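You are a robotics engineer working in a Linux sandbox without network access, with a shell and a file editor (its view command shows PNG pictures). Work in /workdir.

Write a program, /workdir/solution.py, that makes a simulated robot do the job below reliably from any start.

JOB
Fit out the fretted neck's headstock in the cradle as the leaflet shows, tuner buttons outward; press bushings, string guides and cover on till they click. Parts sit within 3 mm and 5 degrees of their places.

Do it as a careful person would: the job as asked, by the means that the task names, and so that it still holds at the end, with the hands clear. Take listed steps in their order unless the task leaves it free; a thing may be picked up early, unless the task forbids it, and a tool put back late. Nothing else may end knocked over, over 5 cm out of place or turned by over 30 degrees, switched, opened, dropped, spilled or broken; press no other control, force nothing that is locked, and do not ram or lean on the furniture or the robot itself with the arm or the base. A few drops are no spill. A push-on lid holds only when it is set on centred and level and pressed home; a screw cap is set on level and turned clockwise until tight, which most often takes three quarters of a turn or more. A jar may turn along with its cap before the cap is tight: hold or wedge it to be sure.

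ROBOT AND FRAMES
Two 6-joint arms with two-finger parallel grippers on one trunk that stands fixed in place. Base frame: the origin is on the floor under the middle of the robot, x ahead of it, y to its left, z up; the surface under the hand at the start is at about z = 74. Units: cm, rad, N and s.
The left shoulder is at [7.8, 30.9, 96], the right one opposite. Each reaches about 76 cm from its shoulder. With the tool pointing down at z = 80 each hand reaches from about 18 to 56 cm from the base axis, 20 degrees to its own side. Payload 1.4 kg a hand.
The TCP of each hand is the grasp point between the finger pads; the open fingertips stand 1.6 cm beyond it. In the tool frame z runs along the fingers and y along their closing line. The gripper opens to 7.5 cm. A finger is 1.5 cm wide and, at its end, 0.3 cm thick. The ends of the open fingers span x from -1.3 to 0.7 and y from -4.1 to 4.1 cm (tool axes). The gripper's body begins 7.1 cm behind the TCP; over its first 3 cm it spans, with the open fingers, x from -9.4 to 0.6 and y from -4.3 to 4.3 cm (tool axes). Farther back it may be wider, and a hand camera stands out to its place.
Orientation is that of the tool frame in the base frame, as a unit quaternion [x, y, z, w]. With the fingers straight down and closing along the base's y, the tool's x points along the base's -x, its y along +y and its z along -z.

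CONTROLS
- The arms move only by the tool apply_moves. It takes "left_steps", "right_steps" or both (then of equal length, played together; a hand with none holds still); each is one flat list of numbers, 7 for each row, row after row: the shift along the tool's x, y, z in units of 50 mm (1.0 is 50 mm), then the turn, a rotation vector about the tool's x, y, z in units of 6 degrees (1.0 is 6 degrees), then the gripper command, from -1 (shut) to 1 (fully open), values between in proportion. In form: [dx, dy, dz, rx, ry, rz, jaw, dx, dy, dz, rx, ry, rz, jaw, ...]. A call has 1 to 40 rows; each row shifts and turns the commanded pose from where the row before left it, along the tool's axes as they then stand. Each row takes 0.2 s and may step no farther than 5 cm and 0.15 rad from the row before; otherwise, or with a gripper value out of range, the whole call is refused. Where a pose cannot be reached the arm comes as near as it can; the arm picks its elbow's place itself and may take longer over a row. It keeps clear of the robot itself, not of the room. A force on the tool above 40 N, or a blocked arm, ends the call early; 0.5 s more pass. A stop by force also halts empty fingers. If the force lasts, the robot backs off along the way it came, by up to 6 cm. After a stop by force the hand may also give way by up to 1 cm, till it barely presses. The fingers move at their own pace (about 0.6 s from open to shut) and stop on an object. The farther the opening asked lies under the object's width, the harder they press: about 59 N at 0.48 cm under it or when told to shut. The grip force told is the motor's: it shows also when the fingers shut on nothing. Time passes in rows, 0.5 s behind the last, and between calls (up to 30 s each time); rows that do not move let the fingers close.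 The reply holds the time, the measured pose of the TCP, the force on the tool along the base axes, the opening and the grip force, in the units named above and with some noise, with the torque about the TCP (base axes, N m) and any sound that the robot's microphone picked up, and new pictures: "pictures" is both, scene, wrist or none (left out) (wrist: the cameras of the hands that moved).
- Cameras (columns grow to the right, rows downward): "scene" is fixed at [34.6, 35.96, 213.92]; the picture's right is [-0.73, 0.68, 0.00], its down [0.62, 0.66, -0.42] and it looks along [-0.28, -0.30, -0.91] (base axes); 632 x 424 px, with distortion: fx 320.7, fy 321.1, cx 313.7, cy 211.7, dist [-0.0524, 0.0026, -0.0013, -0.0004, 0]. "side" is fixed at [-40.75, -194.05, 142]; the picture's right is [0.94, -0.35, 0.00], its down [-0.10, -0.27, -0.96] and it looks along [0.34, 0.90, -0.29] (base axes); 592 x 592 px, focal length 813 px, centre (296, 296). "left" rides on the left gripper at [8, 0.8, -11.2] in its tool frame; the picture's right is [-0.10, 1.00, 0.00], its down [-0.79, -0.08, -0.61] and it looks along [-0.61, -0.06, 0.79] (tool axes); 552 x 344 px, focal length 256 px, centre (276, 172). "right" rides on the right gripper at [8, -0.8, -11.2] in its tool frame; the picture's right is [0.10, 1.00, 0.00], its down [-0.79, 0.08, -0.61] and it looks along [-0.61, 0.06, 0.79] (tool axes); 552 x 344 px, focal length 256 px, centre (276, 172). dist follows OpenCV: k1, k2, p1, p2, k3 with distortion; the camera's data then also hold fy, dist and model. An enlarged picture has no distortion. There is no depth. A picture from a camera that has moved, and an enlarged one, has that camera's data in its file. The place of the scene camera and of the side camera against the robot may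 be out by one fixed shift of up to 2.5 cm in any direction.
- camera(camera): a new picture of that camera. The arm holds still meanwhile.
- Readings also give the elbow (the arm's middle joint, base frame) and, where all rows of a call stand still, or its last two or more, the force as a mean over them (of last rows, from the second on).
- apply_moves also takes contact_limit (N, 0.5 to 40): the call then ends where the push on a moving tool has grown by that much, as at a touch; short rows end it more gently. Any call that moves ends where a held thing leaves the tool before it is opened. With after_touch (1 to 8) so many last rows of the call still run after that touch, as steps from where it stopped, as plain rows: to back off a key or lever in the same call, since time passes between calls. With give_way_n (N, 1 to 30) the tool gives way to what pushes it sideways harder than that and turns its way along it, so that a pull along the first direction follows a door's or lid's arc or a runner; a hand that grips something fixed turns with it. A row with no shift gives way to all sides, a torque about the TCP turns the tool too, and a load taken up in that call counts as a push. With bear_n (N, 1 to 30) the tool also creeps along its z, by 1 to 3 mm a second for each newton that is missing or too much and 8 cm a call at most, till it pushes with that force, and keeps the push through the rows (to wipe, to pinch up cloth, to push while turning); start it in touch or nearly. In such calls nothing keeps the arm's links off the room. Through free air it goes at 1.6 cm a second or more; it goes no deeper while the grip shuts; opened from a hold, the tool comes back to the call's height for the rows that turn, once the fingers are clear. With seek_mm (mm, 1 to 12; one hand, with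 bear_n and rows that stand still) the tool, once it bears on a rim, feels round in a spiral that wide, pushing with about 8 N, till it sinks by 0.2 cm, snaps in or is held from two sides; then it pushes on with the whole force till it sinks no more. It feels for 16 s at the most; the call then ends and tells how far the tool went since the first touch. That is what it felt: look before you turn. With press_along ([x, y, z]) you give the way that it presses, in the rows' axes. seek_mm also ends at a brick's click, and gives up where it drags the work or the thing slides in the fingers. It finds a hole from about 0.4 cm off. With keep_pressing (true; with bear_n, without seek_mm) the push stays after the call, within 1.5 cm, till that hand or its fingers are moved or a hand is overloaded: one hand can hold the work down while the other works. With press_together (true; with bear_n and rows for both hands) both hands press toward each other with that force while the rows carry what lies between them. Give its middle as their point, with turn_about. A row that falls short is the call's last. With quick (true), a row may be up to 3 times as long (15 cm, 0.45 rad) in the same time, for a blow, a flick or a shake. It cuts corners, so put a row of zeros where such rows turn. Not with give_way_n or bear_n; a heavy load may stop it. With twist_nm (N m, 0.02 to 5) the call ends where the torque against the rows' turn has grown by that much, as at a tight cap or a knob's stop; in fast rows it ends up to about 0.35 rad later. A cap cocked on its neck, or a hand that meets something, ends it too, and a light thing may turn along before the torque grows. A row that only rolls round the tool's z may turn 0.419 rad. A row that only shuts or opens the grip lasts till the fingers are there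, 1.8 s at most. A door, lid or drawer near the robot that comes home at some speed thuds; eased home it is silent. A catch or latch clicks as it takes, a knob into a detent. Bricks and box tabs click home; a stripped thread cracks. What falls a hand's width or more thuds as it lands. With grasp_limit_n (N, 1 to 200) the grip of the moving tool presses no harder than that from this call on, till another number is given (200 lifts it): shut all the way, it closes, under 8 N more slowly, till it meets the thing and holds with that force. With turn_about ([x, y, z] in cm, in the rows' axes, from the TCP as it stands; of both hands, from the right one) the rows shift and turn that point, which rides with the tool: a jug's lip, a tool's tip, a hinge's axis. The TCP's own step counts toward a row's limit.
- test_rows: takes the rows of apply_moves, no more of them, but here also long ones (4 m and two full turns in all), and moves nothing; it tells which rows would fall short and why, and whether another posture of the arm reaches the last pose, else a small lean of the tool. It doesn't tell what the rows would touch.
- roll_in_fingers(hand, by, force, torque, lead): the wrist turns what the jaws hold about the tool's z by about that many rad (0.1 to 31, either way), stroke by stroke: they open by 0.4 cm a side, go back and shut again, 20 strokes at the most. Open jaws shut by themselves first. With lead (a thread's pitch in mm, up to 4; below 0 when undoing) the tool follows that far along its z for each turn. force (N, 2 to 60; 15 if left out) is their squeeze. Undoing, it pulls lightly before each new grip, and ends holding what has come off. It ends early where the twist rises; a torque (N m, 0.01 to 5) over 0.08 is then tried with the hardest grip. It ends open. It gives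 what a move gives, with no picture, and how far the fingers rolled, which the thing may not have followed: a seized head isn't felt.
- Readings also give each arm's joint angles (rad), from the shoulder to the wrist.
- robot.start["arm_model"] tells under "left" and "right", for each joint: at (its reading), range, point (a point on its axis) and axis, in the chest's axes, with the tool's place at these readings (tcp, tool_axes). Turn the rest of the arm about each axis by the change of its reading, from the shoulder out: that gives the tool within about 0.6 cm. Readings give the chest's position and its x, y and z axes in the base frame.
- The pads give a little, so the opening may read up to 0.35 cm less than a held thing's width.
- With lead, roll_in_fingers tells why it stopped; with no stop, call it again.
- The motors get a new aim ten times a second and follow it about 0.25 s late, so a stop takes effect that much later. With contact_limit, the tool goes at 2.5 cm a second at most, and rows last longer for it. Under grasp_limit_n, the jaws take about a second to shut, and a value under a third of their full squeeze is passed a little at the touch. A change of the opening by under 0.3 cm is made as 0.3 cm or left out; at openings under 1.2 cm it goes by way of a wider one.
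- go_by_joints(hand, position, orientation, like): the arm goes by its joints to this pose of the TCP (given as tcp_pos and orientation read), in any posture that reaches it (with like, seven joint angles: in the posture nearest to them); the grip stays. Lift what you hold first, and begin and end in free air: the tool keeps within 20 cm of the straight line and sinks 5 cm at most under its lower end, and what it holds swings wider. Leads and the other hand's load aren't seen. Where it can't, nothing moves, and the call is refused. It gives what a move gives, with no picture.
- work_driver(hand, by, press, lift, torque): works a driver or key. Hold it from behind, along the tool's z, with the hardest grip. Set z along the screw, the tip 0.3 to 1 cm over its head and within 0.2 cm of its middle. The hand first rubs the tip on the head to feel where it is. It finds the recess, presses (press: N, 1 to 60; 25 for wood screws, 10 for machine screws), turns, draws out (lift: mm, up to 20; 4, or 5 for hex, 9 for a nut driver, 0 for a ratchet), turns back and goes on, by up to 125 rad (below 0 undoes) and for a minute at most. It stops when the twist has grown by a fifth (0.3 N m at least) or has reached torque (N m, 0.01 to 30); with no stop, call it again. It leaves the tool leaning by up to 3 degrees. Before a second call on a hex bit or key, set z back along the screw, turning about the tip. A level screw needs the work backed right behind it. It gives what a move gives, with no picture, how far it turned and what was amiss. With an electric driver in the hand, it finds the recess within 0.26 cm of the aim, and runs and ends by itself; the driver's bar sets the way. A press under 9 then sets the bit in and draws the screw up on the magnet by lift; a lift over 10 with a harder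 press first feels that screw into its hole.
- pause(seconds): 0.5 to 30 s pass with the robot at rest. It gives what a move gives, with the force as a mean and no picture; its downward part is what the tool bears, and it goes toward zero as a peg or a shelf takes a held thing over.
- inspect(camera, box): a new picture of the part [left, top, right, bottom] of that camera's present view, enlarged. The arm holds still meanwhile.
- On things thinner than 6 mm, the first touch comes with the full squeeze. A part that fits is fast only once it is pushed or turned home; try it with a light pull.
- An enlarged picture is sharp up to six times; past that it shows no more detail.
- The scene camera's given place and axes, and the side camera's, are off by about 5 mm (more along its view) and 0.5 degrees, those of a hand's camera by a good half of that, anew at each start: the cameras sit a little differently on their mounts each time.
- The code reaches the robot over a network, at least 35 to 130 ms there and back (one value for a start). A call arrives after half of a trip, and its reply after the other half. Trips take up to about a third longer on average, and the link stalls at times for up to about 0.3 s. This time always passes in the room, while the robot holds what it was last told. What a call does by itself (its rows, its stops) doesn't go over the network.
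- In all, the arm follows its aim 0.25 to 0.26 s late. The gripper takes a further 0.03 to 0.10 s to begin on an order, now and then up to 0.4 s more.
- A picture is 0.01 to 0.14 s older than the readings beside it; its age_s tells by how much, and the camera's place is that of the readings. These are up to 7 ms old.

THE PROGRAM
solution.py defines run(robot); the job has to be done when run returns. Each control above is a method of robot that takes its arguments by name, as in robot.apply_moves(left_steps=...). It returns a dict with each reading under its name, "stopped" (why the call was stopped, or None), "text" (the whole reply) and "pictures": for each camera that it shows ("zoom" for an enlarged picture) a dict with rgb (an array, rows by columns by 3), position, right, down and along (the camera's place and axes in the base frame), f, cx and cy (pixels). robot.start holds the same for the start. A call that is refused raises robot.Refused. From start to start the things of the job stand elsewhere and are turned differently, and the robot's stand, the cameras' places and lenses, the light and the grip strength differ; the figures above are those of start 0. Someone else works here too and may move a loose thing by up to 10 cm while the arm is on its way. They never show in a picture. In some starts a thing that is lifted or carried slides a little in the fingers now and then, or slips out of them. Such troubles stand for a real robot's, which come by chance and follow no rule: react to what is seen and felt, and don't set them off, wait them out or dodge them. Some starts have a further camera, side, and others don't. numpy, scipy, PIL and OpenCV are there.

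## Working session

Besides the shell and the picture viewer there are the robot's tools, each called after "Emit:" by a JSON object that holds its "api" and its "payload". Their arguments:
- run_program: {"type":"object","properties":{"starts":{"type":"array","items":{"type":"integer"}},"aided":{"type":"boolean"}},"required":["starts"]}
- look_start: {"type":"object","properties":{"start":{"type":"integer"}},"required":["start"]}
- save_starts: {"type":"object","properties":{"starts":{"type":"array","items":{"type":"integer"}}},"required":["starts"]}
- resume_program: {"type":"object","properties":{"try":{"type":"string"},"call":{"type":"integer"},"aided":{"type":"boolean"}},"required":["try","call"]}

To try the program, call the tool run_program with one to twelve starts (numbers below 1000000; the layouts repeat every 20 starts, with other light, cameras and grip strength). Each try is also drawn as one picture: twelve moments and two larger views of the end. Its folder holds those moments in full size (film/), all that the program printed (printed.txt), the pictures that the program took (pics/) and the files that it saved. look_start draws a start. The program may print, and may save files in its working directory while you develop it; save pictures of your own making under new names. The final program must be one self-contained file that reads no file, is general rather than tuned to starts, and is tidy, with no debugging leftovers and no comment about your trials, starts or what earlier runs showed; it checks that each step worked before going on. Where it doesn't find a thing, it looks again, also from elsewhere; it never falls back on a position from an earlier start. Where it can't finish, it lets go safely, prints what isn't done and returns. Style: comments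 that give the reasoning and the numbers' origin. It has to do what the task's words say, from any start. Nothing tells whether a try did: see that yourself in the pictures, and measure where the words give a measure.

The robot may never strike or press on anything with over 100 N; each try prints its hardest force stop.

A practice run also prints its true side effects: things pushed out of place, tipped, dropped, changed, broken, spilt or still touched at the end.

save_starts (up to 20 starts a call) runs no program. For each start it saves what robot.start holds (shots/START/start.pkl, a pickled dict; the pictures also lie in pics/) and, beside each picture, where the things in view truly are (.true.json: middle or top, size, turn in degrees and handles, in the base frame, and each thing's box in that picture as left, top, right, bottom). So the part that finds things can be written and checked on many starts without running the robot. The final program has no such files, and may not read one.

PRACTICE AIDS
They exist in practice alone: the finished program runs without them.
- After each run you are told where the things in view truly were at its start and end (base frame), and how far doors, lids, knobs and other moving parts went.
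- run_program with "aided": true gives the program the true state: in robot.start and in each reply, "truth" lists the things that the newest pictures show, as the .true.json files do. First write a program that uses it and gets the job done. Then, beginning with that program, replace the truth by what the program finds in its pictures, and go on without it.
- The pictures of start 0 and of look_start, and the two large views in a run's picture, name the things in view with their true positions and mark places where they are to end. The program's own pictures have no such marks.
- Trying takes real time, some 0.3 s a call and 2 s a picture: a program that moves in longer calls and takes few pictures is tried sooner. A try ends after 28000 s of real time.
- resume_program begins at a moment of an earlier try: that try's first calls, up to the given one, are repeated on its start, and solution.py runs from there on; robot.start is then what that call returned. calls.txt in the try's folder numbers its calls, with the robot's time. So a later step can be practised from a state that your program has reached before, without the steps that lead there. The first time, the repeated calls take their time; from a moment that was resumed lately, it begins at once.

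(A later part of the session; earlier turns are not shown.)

```bash
cd /workdir && cat src/9a_hands.py
```

```text
# --------------------------------------------------------------------------------- handling

def slip(part, shift, turn):
    """Covariance for a held part that has slid between the pads, which keep it from moving across them."""
    hold = part.hold
    spin = scatter(np.eye(4), hold.point, np.r_[0, 0, 0, turn * hold.rounded])
    turn = turn * min(1, 5 / part.shape.radius)
    return scatter(part.T, hold.point, [shift, shift / 5, shift, turn / 3, turn, turn / 3]) + spin


def withdrawn(T, part, width, spare):
    """The tool drawn up from T till both fingertips are that far above the part; the fingers stay in their planes."""
    lowest = apply(T, tip_corner(T))[2] - abs(T[2, 1]) * width / 2
    way = UP - T[2, 1] * T[:3, 1]
    return pose(T[:3, :3], T[:3, 3] + way / way[2] * (apply(part.pose, part.shape.corners)[:, 2].max() + spare - lowest))


class Hands:
    """Takes parts up, sets them down, and fits and presses them under the eyes of both cameras."""

    def __init__(self, scene, survey, planner):
        self.scene, self.survey, self.planner = scene, survey, planner

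    # --- taking and leaving

    def pick(self, way):
        scene, arm, part, hold = self.scene, way.arm, way.part, way.hold

        def target():
            yaws = closings(part.pose, hold)
            if not len(yaws):
                raise Setback(f'the {part.kind.name} lies otherwise than it seemed')
            return grasp(part.kind, part.pose, hold, yaws[np.cos(yaws - way.yaw).argmax()], way.pitch)
        arm.grip(way.opening)
        scene.travel(arm, withdrawn(target(), part, way.opening, 3))
        self.survey.confirm(arm, part, closely=True)
        arm.move(withdrawn(target(), part, way.opening, 0.4), within=0.2)
        self.survey.confirm(arm, part)
        arm.move(target(), free=False)
        for attempt in range(4):
            self.survey.confirm(arm, part)
            pads = apply(inv(target()) @ part.pose, [hold.point])
            miss = (apply(target(), pads) - apply(arm.tool, pads))[0]
            if abs(miss[2]) < max(0.3 * hold.depth, 0.09) * (1 + attempt / 3) and norm(miss[:2]) < 0.14 * (1 + attempt / 3):
                break
            if norm(miss) > 0.8 or attempt == 3:
                raise Setback(f'the fingers did not get round the {part.kind.name}', part.place)
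            arm.creep(lambda: arm.correction(target(), pads), pads, 0.1)
        if part is scene.neck and part.pose[2, 3] < BENCH_Z + 0.3:
            scene.berth = part.pose
        arm.grip(0)
        if not (0.1 if hold.rough else hold.width - 0.55) < arm.width < hold.width + 0.35:
            arm.grip(way.opening)
            raise Setback(f'the fingers missed the {part.kind.name}', part.place)
        # The pads have centred the part and squared it up.
        T = inv(arm.tool) @ part.pose
        axis, onto = (T[:3, 2], [1, 0, 1]) if hold.axis is None else (T[:3, :3] @ hold.axis, [0, 1, 0])
        R = swing(axis, axis * onto) @ T[:3, :3]
        T = inv(canonical(part.kind, hold, inv(pose(R, apply(T, hold.point) * [1, 0, 1] - R @ hold.point))))
        part.hold, arm.held = hold, part
        part.put(T, np.zeros((6, 6)), arm)
        part.loosen(slip(part, 0.15, 5 * DEG))
        arm.move(raised(arm.tool, 1.5), pace=0.5, free=False)
        if not hold.rough:
            self.check_held(arm)

    def check_held(self, arm, views=()):
        """Measures how the part sits in the fingers.  Returns whether every picture showed it."""
        scene, part = self.scene, arm.held
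        if not views and part is scene.neck:
            views = [scene.watching(scene.other(arm), apply(part.pose, UP), 10)]
        views = views or [scene.picture(arm, part.place, part.shape.radius + 1)]
        part.loosen(slip(part, 0.04, 2 * DEG))
        if any(fit.count and (fit.support < 0.45 or fit.surprise > 4) for fit in (scene.fit(view, part) for view in views)):
            self.follow_slide(part, views)
        seen = [scene.measure(view, part) for view in views]
        if seen[0] is False or part is scene.neck and False in seen:
            raise Setback(f'the {part.kind.name} is not in the fingers as it was', part.place)
        return all(seen)

    def follow_slide(self, part, views):
        """Tries the ways in which a part can slide and swing between the pads, and takes one that fits clearly better."""
        scene, T, P = self.scene, part.T, self.scene.belief.P
        point, down = apply(T, part.hold.point), unit(-part.holder.tool[2, :3] * [1, 0, 1])
        swings = [rot(turn * DEG * min(1, 5 / part.shape.radius) * Y) for turn in (0, -9, 9, -18, 18)]
        tries = [(pose(R, point + slide * down - R @ point) @ T, 1) for slide in np.arange(-1, 6) * 0.3 for R in swings] + [(T, 3)]
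        best = scene.support(views, part) + 0.17, T, P            # chance alone gains up to 0.13
        for part.T, wide in tries:
            scene.belief.P = P.copy()
            part.loosen(slip(part, 0.14 * wide, 5 * DEG * wide))
            best = max(best, (scene.support(views, part), part.T, scene.belief.P), key=lambda entry: entry[0])
        _, part.T, scene.belief.P = best

    def let_go(self, arm, base=None):
        """Opens the fingers as far as their room allows, and lifts them clear of the part."""
        part, arm.held = arm.held, None
        narrow, wide = (self.scene.room(arm, arm.tool, arm.width + play, [part], 0.4, planning=True) for play in (0.8, 1.5))
        T = inv(base.pose) @ part.pose if base else part.pose
        part.put(T, doubt(T, np.zeros(3), 0.1, 0.15, *[4 * DEG / max(part.shape.radius, 2)] * 2), base)
        arm.grip(arm.width + (1.5 if wide > narrow - 0.03 else 0.8))
        arm.move(withdrawn(arm.tool, part, arm.width, 1.5), pace=0.7, free=False)

    def put_down(self, arm, P):
        """Sets the held part on the bench at P."""
        part = arm.held
        self.scene.travel(arm, raised(P, 2.0) @ inv(part.T), within=0.3)
        with contextlib.suppress(Setback):            # however it sits in the fingers, it has to be set down
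            self.check_held(arm)
        arm.move(raised(P, 0.35) @ inv(part.T), pace=0.5, within=0.2)
        arm.push(arm.toward(raised(arm.tool, P[2, 3] - part.pose[2, 3] - 0.25)), 0.5, apply(part.T, part.kind.balance))
        P = pose(P[:3, :3], np.r_[part.pose[:2, 3], P[2, 3]])
        self.let_go(arm)
        part.put(P, doubt(P, part.kind.balance, 0.3, 0.04, 2 * DEG, 5 * DEG))

    def abandon(self, arm):
        """Lets go of a part that can't be laid down well: over the open bench if possible, as low as it will go."""
        scene, part = self.scene, arm.held
        for place in self.planner.free_places(part):
            if scene.reach(arm, at(*place - part.place + 5 * UP) @ arm.tool):
                break
        drop = next(h for h in np.arange(0, 60, 0.2) if scene.room(arm, raised(arm.tool, -h), arm.width) < 0.3)
        arm.move(raised(arm.tool, -drop), pace=0.4, free=False)
        self.let_go(arm)

    # --- fitting

    def watch(self, worker, T, marks, spent=()):
        """Brings the other hand's camera to where it sees these points from a second side, with the worker's tool at T.

        Returns its line of sight; those that are spent have been tried and are avoided."""
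        scene, point = self.scene, marks.mean(0)
        arm = scene.other(worker)
        poses, costs = scene.viewpoints(arm, point, (25, 30, 36, 43), range(-25, 66, 10))
        poses, costs = np.concatenate([poses, [arm.tool]]), np.r_[0.5 * costs + 1, 0 if scene.in_sight(arm, point) else np.inf]
        eyes = (poses @ arm.lens)[:, :3, 3]
        distance = norm(point - eyes, axis=1)
        rays = (point - eyes) / distance[:, None]
        parallax = np.arccos(abs(rays @ unit(point - worker.camera[:3, 3])))
        costs += 6 * np.maximum(60 * DEG - parallax, 0) + 3 * abs(np.arccos(-rays[:, 2]) - 55 * DEG) + 0.08 * distance
        costs += sum(4 * (rays @ ray > np.cos(15 * DEG)) for ray in spent)
        screens = worker.fingers(T) + [(HAND_BODY, T), (ROOM, scene.cradle.T)]
        screens += [(t.shape, t.pose) for t in scene.parts if t is not worker.held and 1 < norm((t.place - point)[:2]) < 9]
        for mark in marks:
            hidden = np.zeros(len(eyes), bool)
            for shape, T in screens:
                local, eye = apply(inv(T), eyes), apply(inv(T), mark)
                for solid in shape.solids:
                    hidden |= solid.hides(local, eye, -0.05)
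            costs += 6 * hidden / len(marks)
        scene.go_best([(arm, poses, costs)], make_way=False)
        return unit(point - arm.camera[:3, 3])

    def view_seat(self, arm, worker, seat, part):
        """A picture of a part and its seat, in which the base and the parts already on it have been measured."""
        scene = self.scene
        middle, radius = (apply(seat.pose, seat.travel * UP) + apply(part.pose, UP)) / 2, max(2.6, part.shape.radius + 0.5)
        if part is scene.neck:
            middle, radius = (part.place, 12) if arm is worker else (middle, 6.5)
        view = scene.picture(arm, middle, radius)
        if scene.measure(view, seat.base) is False:
            arm.arrive(arm.q, jolt=1.0)
            scene.measure(view, seat.base)
        for other in scene.parts:
            if other is not part and other.holder and norm((other.place - middle)[:2]) < radius - 1:
                scene.measure(view, other)
        return view

    def observe(self, worker, seat):
        """Both cameras measure the held part against its seat.  Returns whether both saw it."""
        return self.check_held(worker, [self.view_seat(arm, worker, seat, worker.held) for arm in (worker, self.scene.other(worker))])

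    def aim(self, arm, target, marks, within, look):
        """Lines the tool up so that the shoulder alone, turning on, takes it to target().

        The joints stick and slip by millimetres; with one joint moving, that can't put the tool off sideways."""
        def wanted():
            change = arm.correction(target(), marks())
            slope = -arm.motion(marks())[:, 2, 1].mean()
            change[1] -= np.clip(change[1], 0.1 / slope, 0.7 / slope)
            return change
        for attempt in range(5):
            look()
            if not arm.creep(wanted, marks(), within * (1 + 0.25 * attempt)):
                return

    def insert(self, arm, seat, goal):
        """Brings the held part into its seat and lets it go; goal is its pose on the seat's base."""
        scene, part = self.scene, arm.held
        marks = lambda: apply(part.T, seat.marks)
        above = lambda height: raised(seat.base.pose @ goal, height) @ inv(part.T)
        height, home = lambda: seat.miss(part)[1], seat.travel - seat.entry
        look = lambda: self.observe(arm, seat)

        def push(change, force, wiggle):              # at the pads, since the neck would tip between them
            arm.push(change, force, apply(part.T, part.hold.point), wiggle)
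            look()
        corners = part.shape.corners
        foot = min(norm(corners[corners[:, 2] < 0.3, :2], axis=1).max(), 1.5)
        sights = lathe(*[(foot, z) for z in (0.1, 0.35, 0.6, 0.85)], sides=4)
        clicks, spent = arm.clicks, []
        ledge = seat.travel                           # the height at which the part is next likely to catch
        scene.travel(arm, above(ledge + 1.3), within=0.4)
        for attempt in range(6):
            for _ in range(3 if attempt in (0, 2, 4) and ledge == seat.travel else 0):
                spent.append(self.watch(arm, above(ledge + 0.2), apply(above(ledge + 0.2) @ part.T, sights), spent))
                if look():
                    break
            arm.move(above(ledge + 0.35), pace=0.5, within=0.2, free=ledge == seat.travel)
            self.aim(arm, lambda: above(ledge - 0.03), marks, seat.within, look)
            for wiggle in (0, 0.008, 0.016):
                if height() > ledge - 0.15:
                    push(arm.correction(above(ledge - 0.3), marks()) * [0, 1, 0, 0, 0, 0], 2.0, wiggle)
            wiggle, passed = 0.0, height() <= ledge - 0.15
            while passed and height() > home + 0.06 and wiggle < 0.02:
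                before = height()
                push(arm.toward(above(max(before - 0.9, -0.1))), 4.0, wiggle)
                wiggle += 0.008 * (height() > before - 0.1)
            if height() < min(home + 0.25, seat.travel - 0.15):
                break
            ledge = height() if passed else ledge
            arm.move(raised(arm.tool, 0.7 if ledge == seat.travel else 0.3), pace=0.5, free=False)
        else:
            raise Setback(f'the {part.kind.name} did not go in')
        for _ in range(4 * (part.kind is NUT)):       # its slot is open at the ends, so that nothing centres it
            if arm.creep(lambda: arm.correction(above(height()), marks()) * [0, 0, 0, 1, 1, 1], marks(), 0.07):
                look()
        seat.part, seat.clicked, seat.presses = part, arm.clicks > clicks, 0
        self.let_go(arm, seat.base)

    def press(self, seat, favourite):
        """Bears down on a part that stands in its seat, harder and harder, till it clicks.  Returns the arm."""
        scene, part = self.scene, seat.part
        top = part.shape.corners[:, 2].max() * UP
        opening = 2 * POST_RADIUS + 0.25 if part.kind is BUSHING else 0.3          # astride the post
        arm, R = self.planner.pressing(part, apply(seat.pose, top), opening, favourite)
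        corner, clicks = tip_corner(R), arm.clicks
        above = lambda height: pose(R, apply(part.pose, top) + height * UP - R @ corner)
        miss = lambda: apply(part.pose, top) - apply(arm.tool, corner)
        post = max(seat.travel - seat.miss(part)[1] - top[2], 0.0)
        brim = 0.7 * part.shape.corners[:, 1].max()   # from farther out the fingertips would slip off
        arm.grip(opening)
        scene.travel(arm, above(post + 1.2), within=0.4)
        self.watch(arm, above(post + 0.2), apply(part.pose, ring(0.6, top[2] - 0.3, sides=8)))

        def look():
            scene.measure(scene.picture(arm, apply(arm.tool, corner), 2.6), Fingers(arm))
            scene.measure(self.view_seat(arm, arm, seat, part), part)
        for eye in scene.arms:
            scene.measure(self.view_seat(eye, arm, seat, part), part)
        arm.move(above(post + 0.35), pace=0.5, within=0.2)
        self.aim(arm, lambda: above(post), lambda: [corner], 0.06, look)
        arm.push(arm.correction(above(post - 0.2), [corner]) * [0, 1, 0, 0, 0, 0], 1.0, corner)
        if miss()[2] < -0.15:
            arm.push(arm.toward(raised(arm.tool, miss()[2] - 0.2)), 2.0, corner)
        with contextlib.suppress(Halt):               # at some 30 N the robot counts the arm as blocked
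            for force in (14, 20, 25, 30, 35):
                if arm.clicks == clicks and norm(miss()[:2]) < brim:
                    seat.presses += force == 20
                    arm.bear(force, corner)
        arm.relax()
        seat.clicked = arm.clicks > clicks
        arm.move(raised(arm.tool, 3), pace=0.7, free=False)
        return arm
```

```bash
cd /workdir && cat src/9b_job.py
```

```text
# ---------------------------------------------------------------------------------- the job

class Job:
    """The leaflet's steps, in its order."""

    MOVES, PATIENCE = 250, 40                         # in all, and with no gain; a smooth job takes some 40

    def __init__(self, robot):
        self.scene = Scene(robot)
        self.survey, self.planner = Survey(self.scene), Planner(self.scene)
        self.hands = Hands(self.scene, self.survey, self.planner)
        self.seats, self.worker = [], self.scene.arms[0]

    def prepare(self):
        scene, survey = self.scene, self.survey
        survey.find_fixtures()
        survey.calibrate()
        survey.search(lambda: False)
        cradle, neck = scene.cradle, scene.neck
        pocket, posts = PLATE_TOP - BOARD_TOP, BOARD_TOP + POST_TOP - NECK_SEAT
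        corners = oblong(span(0, TUNER_HALF), span(0, TUNER_HALF), 0)[:, :2]
        # A machine head's button points along its y, so that the far row is turned by half a turn.
        self.seats = [Seat(TUNER, cradle, at(x, y, BOARD_TOP, np.pi * (y < 0)), pocket, pocket, corners, 0.05) for x, y in POSTS]
        self.seats.append(Seat(NECK, cradle, at(0, 0, NECK_SEAT), posts, posts - 0.05, POSTS + [(SADDLE_FRONT, 0)], 0.07))
        self.seats += [Seat(BUSHING, neck, at(x, y, HEAD_TOP - SLEEVE_TOP), posts - HEAD_TOP + SLEEVE_TOP, 1.0, clicks=True)
                       for x, y in POSTS]
        self.seats += [Seat(GUIDE, neck, at(GUIDE_X, y, HEAD_TOP - PIN_TOP), PIN_TOP, 0.45, clicks=True) for y in span(0, GUIDE_Y)]
        self.seats.append(Seat(COVER, neck, at(RECESS_X, 0, HEAD_TOP - TAB_TOP), TAB_TOP, 0.3,
                               [(x, 0) for x in span(0, TAB_HALF_X)], clicks=True))
        slot = FRETBOARD_TOP - SLOT_FLOOR
        self.seats.append(Seat(NUT, neck, at(SLOT_X, 0, SLOT_FLOOR), slot, slot, [(0, y) for y in span(0, NUT_HALF_Y)]))

    def loose(self, kind):
        return [thing for thing in self.scene.things if thing.kind is kind and thing.holder is None]

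    def work(self):
        """Goes on with the first step that is not done, and looks each step over before the next."""
        step, trouble, idle = None, None, 0
        for _ in range(self.MOVES):
            left = [seat for seat in self.seats if not seat.done]
            kind, self.scene.errand = left[0].kind if left else None, None
            try:
                if trouble:
                    self.recover(getattr(trouble, 'place', None), kind)
                elif not self.seats:
                    self.prepare()
                elif step and step is not kind:
                    self.review(step)
                    step = None
                elif left:
                    step = kind
                    self.advance(kind, [seat for seat in left if seat.kind is kind])
                else:
                    return
                trouble = None
            except (Setback, Halt, self.scene.robot.Refused) as setback:
                print('Setback:', setback)
                trouble = setback
                self.planner.shun()
            idle = 0 if sum(not seat.done for seat in self.seats) < len(left) else idle + 1
            if idle > self.PATIENCE:
                return

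    def advance(self, kind, seats):
        """One move: presses a part that waits for it, or brings a part to its seat or a step nearer."""
        hands, planner = self.hands, self.planner
        for seat in seats:
            if seat.part:
                self.worker = hands.press(seat, self.worker)
                if not seat.clicked:
                    planner.shun()
                return self.check(seat)
        if not self.survey.search(lambda: self.loose(kind)):
            raise Setback(f'no {kind.name} is to be seen')
        way = planner.plan(self.loose(kind), seats)
        arm = self.worker = way.arm
        hands.pick(way)
        seat, goal = way.goal
        if seat is None:
            return hands.put_down(arm, goal)
        goals, poses = planner.seat_goals(seats)
        seat, goal = goals[planner.placing(arm, poses)]
        hands.insert(arm, seat, goal)
        self.check(seat)

    def check(self, seat):
        """Looks with both cameras, from where they are, at a part that has just been left in its seat."""
        self.judge(seat, [self.hands.view_seat(arm, self.worker, seat, seat.part) for arm in self.scene.arms])
        if not seat.part:
            raise Setback(f'the {seat.kind.name} is not in its seat', seat.pose[:3, 3])

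    def judge(self, seat, views):
        """Decides whether a seat is done, holds a part that waits to be pressed, or is empty."""
        scene = self.scene
        part = seat.part or scene.add(seat.kind, seat.pose, np.zeros((6, 6)))
        seen = self.survey.sound(seat, part, views) > seat.kind.proof
        sideways, height, tilt, _ = seat.miss(part)
        # A click proves a push fit.  If none was heard, a part that five hard pushes leave flush counts as home.
        seat.done = seat.clicked or seen and seat.holds(part) and (not seat.clicks or seat.presses >= 5)
        waits = seen and seat.clicks and seat.presses < 6 and sideways < 0.25 and height < seat.travel - 0.1 and tilt < 15 * DEG
        seat.part = part if seat.done or waits else None
        if seat.part is None:
            if seen:
                part.put(part.pose, doubt(part.pose, np.zeros(3), 0.3, 0.1, *[4 * DEG / max(part.shape.radius, 2)] * 2))
            else:
                scene.lose(part)

    def review(self, kind):
        """Looks afresh, from two sides, at the seats of one kind that no click has proved."""
        scene = self.scene
        seats = [seat for seat in self.seats if seat.kind is kind and not seat.clicked and (seat.part or kind is not NECK)]
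        if not seats:
            return
        eyes, middle = [], apply(seats[0].base.pose, np.mean([seat.T[:3, 3] for seat in seats], 0) + UP)
        heel = apply(scene.neck.pose, [SADDLE_FRONT - 2, 0, 1.5]), 50, 0
        # A picture counts only while its arm stays put, so each arm takes one, when both are in place.
        for arm, (point, slope, heading) in zip(scene.arms, [(middle, 40, -50), heel if kind is NECK else (middle, 40, 50)]):
            with contextlib.suppress(Setback):
                eyes.append((scene.face(point, [arm], 28, slope * DEG, heading * DEG, make_way=not eyes), point))
        if not eyes:
            raise Setback(f'no place to look at the {kind.name} from')
        views = [scene.picture(arm, point, 7.5) for arm, point in eyes]
        for view in views:
            scene.measure(view, seats[0].base)
        for seat in seats:
            # A loose part that lies over a seat would pass for one that is in it.
            if seat.part or all(norm((part.pose - seat.pose)[:2, 3]) > 1 for part in self.loose(kind)):
                self.judge(seat, views)

    def free_hands(self):
        """Lifts the hands off the work and sets down what they hold.  Returns the place of a part that fell, if any."""
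        scene, place = self.scene, None
        for arm in scene.arms:
            arm.relax()
            part = arm.held
            if part and arm.width < 0.1:
                place, arm.held = part.place, None
                scene.lose(part)
            if arm.tool[2, 3] < BENCH_Z + 9:
                arm.move(raised(arm.tool, 3), pace=0.5, free=False)
            if arm.held:
                try:
                    stops = self.planner.stopovers(part).reshape(-1, 4, 4)
                    self.hands.put_down(arm, stops[self.planner.placing(arm, stops)])
                except Setback:
                    if part is scene.neck:
                        raise
                    self.hands.abandon(arm)
                    place = part.place
        return place

    def recover(self, place, kind):
        """Frees the hands and brings what is known up to date: the large things, the seats, the place where something was amiss."""
        scene, places = self.scene, [place, self.free_hands()]
        if not self.seats:
            return
        for thing in self.loose(NECK) + self.loose(BLOCK):
            self.survey.follow_up(thing)
        for step in {kind, TUNER if kind is NECK and scene.neck.pose[2, 3] < BENCH_Z + 1 else kind}:
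            self.review(step)
        for place in places:
            if place is not None:
                self.survey.scan(scene.look_at(np.r_[place[:2], BENCH_Z + 1], 12, scene.arms, 34, 20 * DEG))

    def leave(self):
        """Lets go of everything, swings both arms away, and says what is not done."""
        failures = Setback, Halt, self.scene.robot.Refused
        with contextlib.suppress(*failures):
            self.free_hands()
        for arm in self.scene.arms:
            with contextlib.suppress(*failures):
                if arm.held:
                    self.hands.abandon(arm)
        for arm in self.scene.arms:
            with contextlib.suppress(*failures):
                self.scene.park(arm)
        left = collections.Counter(seat.kind.name for seat in self.seats if not seat.done)
        if not self.seats:
            print('Not done: the cradle and the neck were not found.')
        elif left:
            print('Not done:', ', '.join(f'{count} x {name}' for name, count in left.items()))
        else:
            print('All parts are fitted.')


def run(robot):
    job = Job(robot)
    job.work()
    job.leave()
```

```bash
cd /workdir && cat src/8_plan.py
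```

```text
# --------------------------------------------------------------------------------- planning

class Seat:
    """Where a part belongs: T in the frame of its base.

    travel: how far above this the part first engages.  entry: how deep it must be in to be let go.
    marks: the points of the part that have to be lined up, and within: how closely."""

    def __init__(self, kind, base, T, travel, entry, marks=((0, 0),), within=0.035, clicks=False):
        self.kind, self.base, self.T, self.travel, self.entry = kind, base, T, travel, entry
        self.marks, self.within, self.clicks = level(marks, 0), within, clicks
        self.part, self.clicked, self.presses, self.done = None, False, 0, False

    @property
    def pose(self):
        return self.base.pose @ self.T

    def miss(self, part):
        """How far the part is off: sideways, in height, in tilt and in turn."""
        T = inv(self.pose) @ part.pose
        turn = abs(np.angle(np.exp(1j * self.kind.turns * bearing(T[:, 0])))) / max(self.kind.turns, 1)
        return norm(T[:2, 3]), T[2, 3], angle(T[:3, 2], UP), turn

    def holds(self, part):
        """The job allows 3 mm and 5 degrees; a part that is truly home is well within that."""
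        sideways, height, tilt, turn = self.miss(part)
        ends = apply(inv(self.pose) @ part.pose, self.marks)[:, 2]
        return sideways < 0.22 and abs(height) < 0.17 and max(tilt, turn) < 4.5 * DEG and ends.max() < 0.17 + 0.01 * norm(self.marks)


def alike(kind, T):
    """The poses that look the same as T.  A round part that lies keeps its y axis level."""
    count = kind.turns or (24 if abs(T[2, 2]) > 0.99 else 2)
    return [T @ at(0, 0, 0, 2 * np.pi * i / count) for i in range(count)]


def closings(P, hold):
    """Headings of the tool at which the pads close level on this hold of a part at P."""
    if hold.axis is None and abs(P[2, 2]) > 0.9:
        return np.arange(24) * 15 * DEG
    axis = unit(np.cross(UP, P[:3, 2]) if hold.axis is None else P[:3, :3] @ hold.axis)
    return bearing(axis) + np.array([-90, 90] if abs(axis[2]) < 0.45 else []) * DEG


def tip_corner(R):
    """The lowest point of the fingertips, between the fingers, in the tool's frame."""
    return np.array([np.interp(R[2, 0], (-0.08, 0.08), (TIP_FRONT, TIP_BACK)), 0, TIP_Z])


def grasp(kind, P, hold, yaw, pitch):
    """The tool's pose for this hold.  Leaning fingers take the part near their lowest corner."""
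    R, point = tool_axes(yaw, pitch), apply(P, hold.point)
    if kind is NECK:                                  # the pads meet it as the hold says, however it is tilted
        axis = P[:3, :3] @ hold.axis
        R = swing(axis * [1, 1, 0], axis) @ R
    depth = min(hold.depth, point[2] - apply(P, kind.shape.corners)[:, 2].min() - 0.08)
    corner = tip_corner(R)
    x = (TIP_FRONT + TIP_BACK) / 2 + 0.3 * np.clip(pitch / (35 * DEG), -1, 1)
    return pose(R, point - R @ [x, 0, TIP_Z + (depth - R[2, 0] * (x - corner[0])) / R[2, 2]])


def canonical(kind, hold, G):
    """The tool's pose in a part's frame; a round part is spun so that the closing line is along y."""
    return G if kind.turns or hold.rough else at(0, 0, 0, np.pi / 2 - bearing(G[:, 1 if hold.axis is None else 0])) @ G


Way = collections.namedtuple('Way', 'cost part arm hold yaw pitch opening goal')


class Planner:
    """Chooses the arm, the grasp and the goal for a part, by way of the bench if it must be taken anew."""

    REGRASP = 4.0                                     # on the scale of Arm.strain, where 1 is a slightly awkward pose

    def __init__(self, scene):
        self.scene, self.rooms, self.failures = scene, {}, []

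    def shun(self):
        """Notes that the last errand came to nothing, so that the next try is made otherwise."""
        self.failures += filter(None, [self.scene.errand])

    def awkwardness(self, arm, poses, strict=True):
        """Upright fingers are best: past 35 degrees the camera comes close to the bench and sees little."""
        lean = np.arccos(np.clip(-poses[..., 2, 2], -1, 1))
        cost = arm.strain(poses, 0.1 if strict else 0.03) + 1.8 * lean ** 2 + 25 * np.maximum(lean - 36 * DEG, 0)
        for T in (T for other, T in self.failures if other is arm):           # within some 3 cm and 20 degrees
            turn = np.sum((poses[..., :3, :3] - T[:3, :3]) ** 2, (-1, -2)) / 2
            cost += 3 * np.exp(-np.sum((poses[..., :2, 3] - T[:2, 3]) ** 2, -1) / 9 - turn / 0.12)
        return np.where(lean < (56 if strict else 62) * DEG, cost + 8 * abs(poses[..., 2, 1]), np.inf)

    def ending(self, arm, kind, poses):
        """The cost of tool poses at which a part is let go.  A guide's knob hides its pin from a camera within 33 degrees of its axis."""
        slope = np.arccos(poses[..., 2, :3] @ unit(arm.lens[:3, 3] - TIP_Z * UP))
        return self.awkwardness(arm, poses) + (kind is GUIDE) * 6 * np.maximum(33 * DEG - slope, 0)

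    def crowding(self, arm, T, width, part, P=None):
        """A cost for little room round the fingers; the part counts only if it lies at P."""
        key = (arm.side, round(width, 2), P is None, T.round(2).tobytes())
        if key not in self.rooms:
            room = self.scene.room(arm, T, width, skip=[part], limit=0.45, planning=True)
            for shape, F in arm.fingers(T, width) if P is not None else []:
                room = gap(shape, F, part.shape, P, room)
            self.rooms[key] = 8 * (0.45 - room) if room > 0.02 else np.inf
        return self.rooms[key]

    def grasps(self, kind, P, holds=None):
        """All (hold, yaw, pitch) for a part at P, the tool's poses, and these in the part's frame."""
        choices = [(hold, yaw, pitch * DEG) for hold in holds or kind.holds for yaw in closings(P, hold) for pitch in range(-40, 46, 5)]
        tools = np.array([grasp(kind, P, *choice) for choice in choices]).reshape(-1, 4, 4)
        relative = np.array([canonical(kind, choice[0], inv(P) @ T) for choice, T in zip(choices, tools)]).reshape(-1, 4, 4)
        return choices, tools, relative

    def cheapest(self, part, P, goals, extra=0.0, holds=None):
        """The best clear way from P to one of the goal poses (where the part is let go), or None."""
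        choices, tools, relative = self.grasps(part.kind, P, holds)
        if not choices:
            return None
        ends, holding = np.array(goals) @ relative[:, None], np.array([choice[0].cost for choice in choices])
        costs = np.array([(self.awkwardness(arm, tools) + holding)[:, None] + self.ending(arm, part.kind, ends) + extra
                          for arm in self.scene.arms])
        best, found = Way(np.inf, *[None] * 7), 0
        for a, i, j in zip(*np.unravel_index(np.argsort(costs, axis=None), costs.shape)):
            if costs[a, i, j] >= best.cost or found > 30:
                break
            arm, hold = self.scene.arms[a], choices[i][0]
            cost, opening = min((self.crowding(arm, tools[i], hold.width + play, part, P), hold.width + play) for play in (1.0, 0.5))
            if cost < np.inf:
                cost += costs[a, i, j] + self.crowding(arm, ends[i, j], hold.width + 0.6, part) / 2
                found += cost < np.inf
                if cost < best.cost:
                    best = Way(cost, part, arm, *choices[i], opening, j)
        return best if best.cost < np.inf else None

    def free_places(self, part):
        """A few points on the open bench that both arms reach, far from everything else."""
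        scene = self.scene
        grid = np.mgrid[BENCH_X[0]:BENCH_X[1] - 5:1.5, BOARD_HALF + 4:BENCH_Y[1] - 5:1.5].reshape(2, -1).T
        points = apply(scene.cradle.T, level(grid, 0))
        points = points[np.max([norm(points[:, :2] - arm.foot[:2], axis=1) for arm in scene.arms], 0) < 62]
        room = np.full(len(points), 7.0)
        for thing in scene.things:
            if thing is not part:
                local = apply(inv(thing.pose), points + UP)
                room = np.min([room] + [solid.distance(local) for solid in thing.shape.solids], 0)
        score = room - 0.08 * np.max([norm(points[:, :2] - arm.foot[:2], axis=1) for arm in scene.arms], 0)
        score[room < part.shape.radius + 1] = -np.inf
        places = []
        while len(places) < 4 and score.max() > -np.inf:
            places.append(points[score.argmax()])
            score[norm(points - places[-1], axis=1) < 7] = -np.inf
        return places

    def stopovers(self, part):
        """Poses on the open bench (rests x spots) that the part can be laid down in."""
        if part is self.scene.neck:
            return self.scene.berth[None, None]
        spots = np.array([at(*place, yaw * DEG) for place in self.free_places(part) for yaw in range(0, 360, 20)])
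        if not len(spots):
            raise Setback('no room on the bench')
        return spots @ np.array(part.kind.rests)[:, None]

    def seat_goals(self, seats):
        """(seat, pose in its base's frame) for all that a part may take, and the poses at which it can be let go."""
        goals = [(seat, T) for seat in seats for T in alike(seat.kind, seat.T)]
        return goals, [raised(seat.base.pose @ T, seat.travel - seat.entry) for seat, T in goals]

    def plan(self, parts, seats):
        """The next move as a Way whose goal is (seat, pose), or (None, pose) for a stop on the bench."""
        self.rooms = {}
        goals, poses = self.seat_goals(seats)
        direct = min(filter(None, (self.cheapest(part, part.pose, poses) for part in parts)), key=lambda way: way.cost, default=None)
        ways = [direct._replace(goal=goals[direct.goal])] if direct else []
        if parts[0].kind.rests and not (direct and direct.cost < self.REGRASP + 4):
            ways += filter(None, (self.detour(part, poses) for part in parts))
            ways = ways or list(filter(None, map(self.clearing, parts)))
        if not ways:
            raise Setback(f'no grasp for a {parts[0].kind.name}')
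        return min(ways, key=lambda way: way.cost)

    def detour(self, part, finals):
        """The best way to a pose on the bench from which the part can then go to its seat."""
        kind, stops, onward = part.kind, self.stopovers(part), []
        for rank, poses in enumerate(stops):
            choices, tools, relative = self.grasps(kind, poses[0])
            tools = (poses @ inv(poses[0]))[:, None] @ tools
            costs = [self.awkwardness(arm, tools) + self.ending(arm, kind, np.array(finals) @ relative[:, None]).min(1)
                     + [choice[0].cost for choice in choices] for arm in self.scene.arms]
            # A stop with no way on is still a step toward one that has.
            onward += list(np.minimum(np.min(costs, axis=(0, 2)), 20) + 0.2 * rank)
        stops, onward = stops.reshape(-1, 4, 4), np.array(onward)
        goals = np.concatenate([stops] if kind.turns == 1 else [stops, stops @ at(0, 0, 0, np.pi)])
        for _ in range(6):
            way = self.cheapest(part, part.pose, goals, self.REGRASP + np.resize(onward, len(goals)))
            if way is None:
                return None
            i = way.goal % len(stops)
            further = self.cheapest(part, stops[i], finals)
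            actual = min(further.cost if further else np.inf, 20)
            surprise, onward[i] = actual - onward[i], actual
            if surprise < 4:
                break
        return way._replace(cost=way.cost + surprise, goal=(None, goals[way.goal]))

    def clearing(self, part):
        """A way to take a part that lies against something however the fingers fit, and lay it in the open as it is."""
        P, corners, holds = part.pose, apply(part.pose, part.shape.corners), []
        for yaw in np.arange(0, 180, 12) * DEG:
            axis, across = rot(yaw * UP)[:, :2].T
            extent = (corners - part.place) @ axis
            for shift in (-0.35, 0, 0.35):
                point = part.place + (extent.min() + extent.max()) / 2 * axis + shift * across
                holds.append(Hold(apply(inv(P), point), axis @ P[:3, :3], np.ptp(extent), 0.4, 2 * abs(shift), rough=True))
        goals = [at(*place, turn * DEG) @ part.kind.set_down(P[:3, :3]) for place in self.free_places(part) for turn in (-45, 0, 45)]
        way = self.cheapest(part, P, goals, holds=holds) if goals else None
        return way and way._replace(goal=(None, goals[way.goal]))

    def placing(self, arm, poses):
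        """Which of these poses the part in the hand is best let go at.  It never sits quite as planned, so the limits are wider."""
        tools = np.array(poses) @ inv(arm.held.T)
        costs = self.awkwardness(arm, tools, strict=False)
        for i in np.argsort(costs)[:40]:
            room = self.scene.room(arm, tools[i], arm.width + 0.6, limit=0.45, planning=True)
            costs[i] += 4 * (0.45 - room) - 100 if room > -0.12 else np.inf
        if costs.min() > 0:
            raise Setback(f'the {arm.held.kind.name} cannot be set down as it is held')
        return costs.argmin()

    def pressing(self, part, point, opening, favourite):
        """An arm and the tool's axes for bearing down with the fingertips on this point."""
        self.rooms = {}
        axes = [tool_axes(yaw * DEG, pitch * DEG) for yaw in range(-120, 121, 10) for pitch in range(5, 46, 5)]
        tools = np.array([pose(R, point - R @ tip_corner(R)) for R in axes])
        best = (np.inf,)
        for arm in self.scene.arms:
            costs = self.awkwardness(arm, tools)
            costs += 0.5 * np.array([norm(unrot(R.T @ arm.tool[:3, :3])) for R in axes]) if arm is favourite else 2.5
            for i in np.argsort(costs)[:25]:
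                if costs[i] < best[0]:
                    best = min(best, (costs[i] + self.crowding(arm, raised(tools[i], 0.2), opening, part), arm.side, i))
        if best[0] == np.inf:
            raise Setback(f'no way to press on the {part.kind.name}')
        return self.scene.arms[best[1] == 'right'], axes[best[2]]
```

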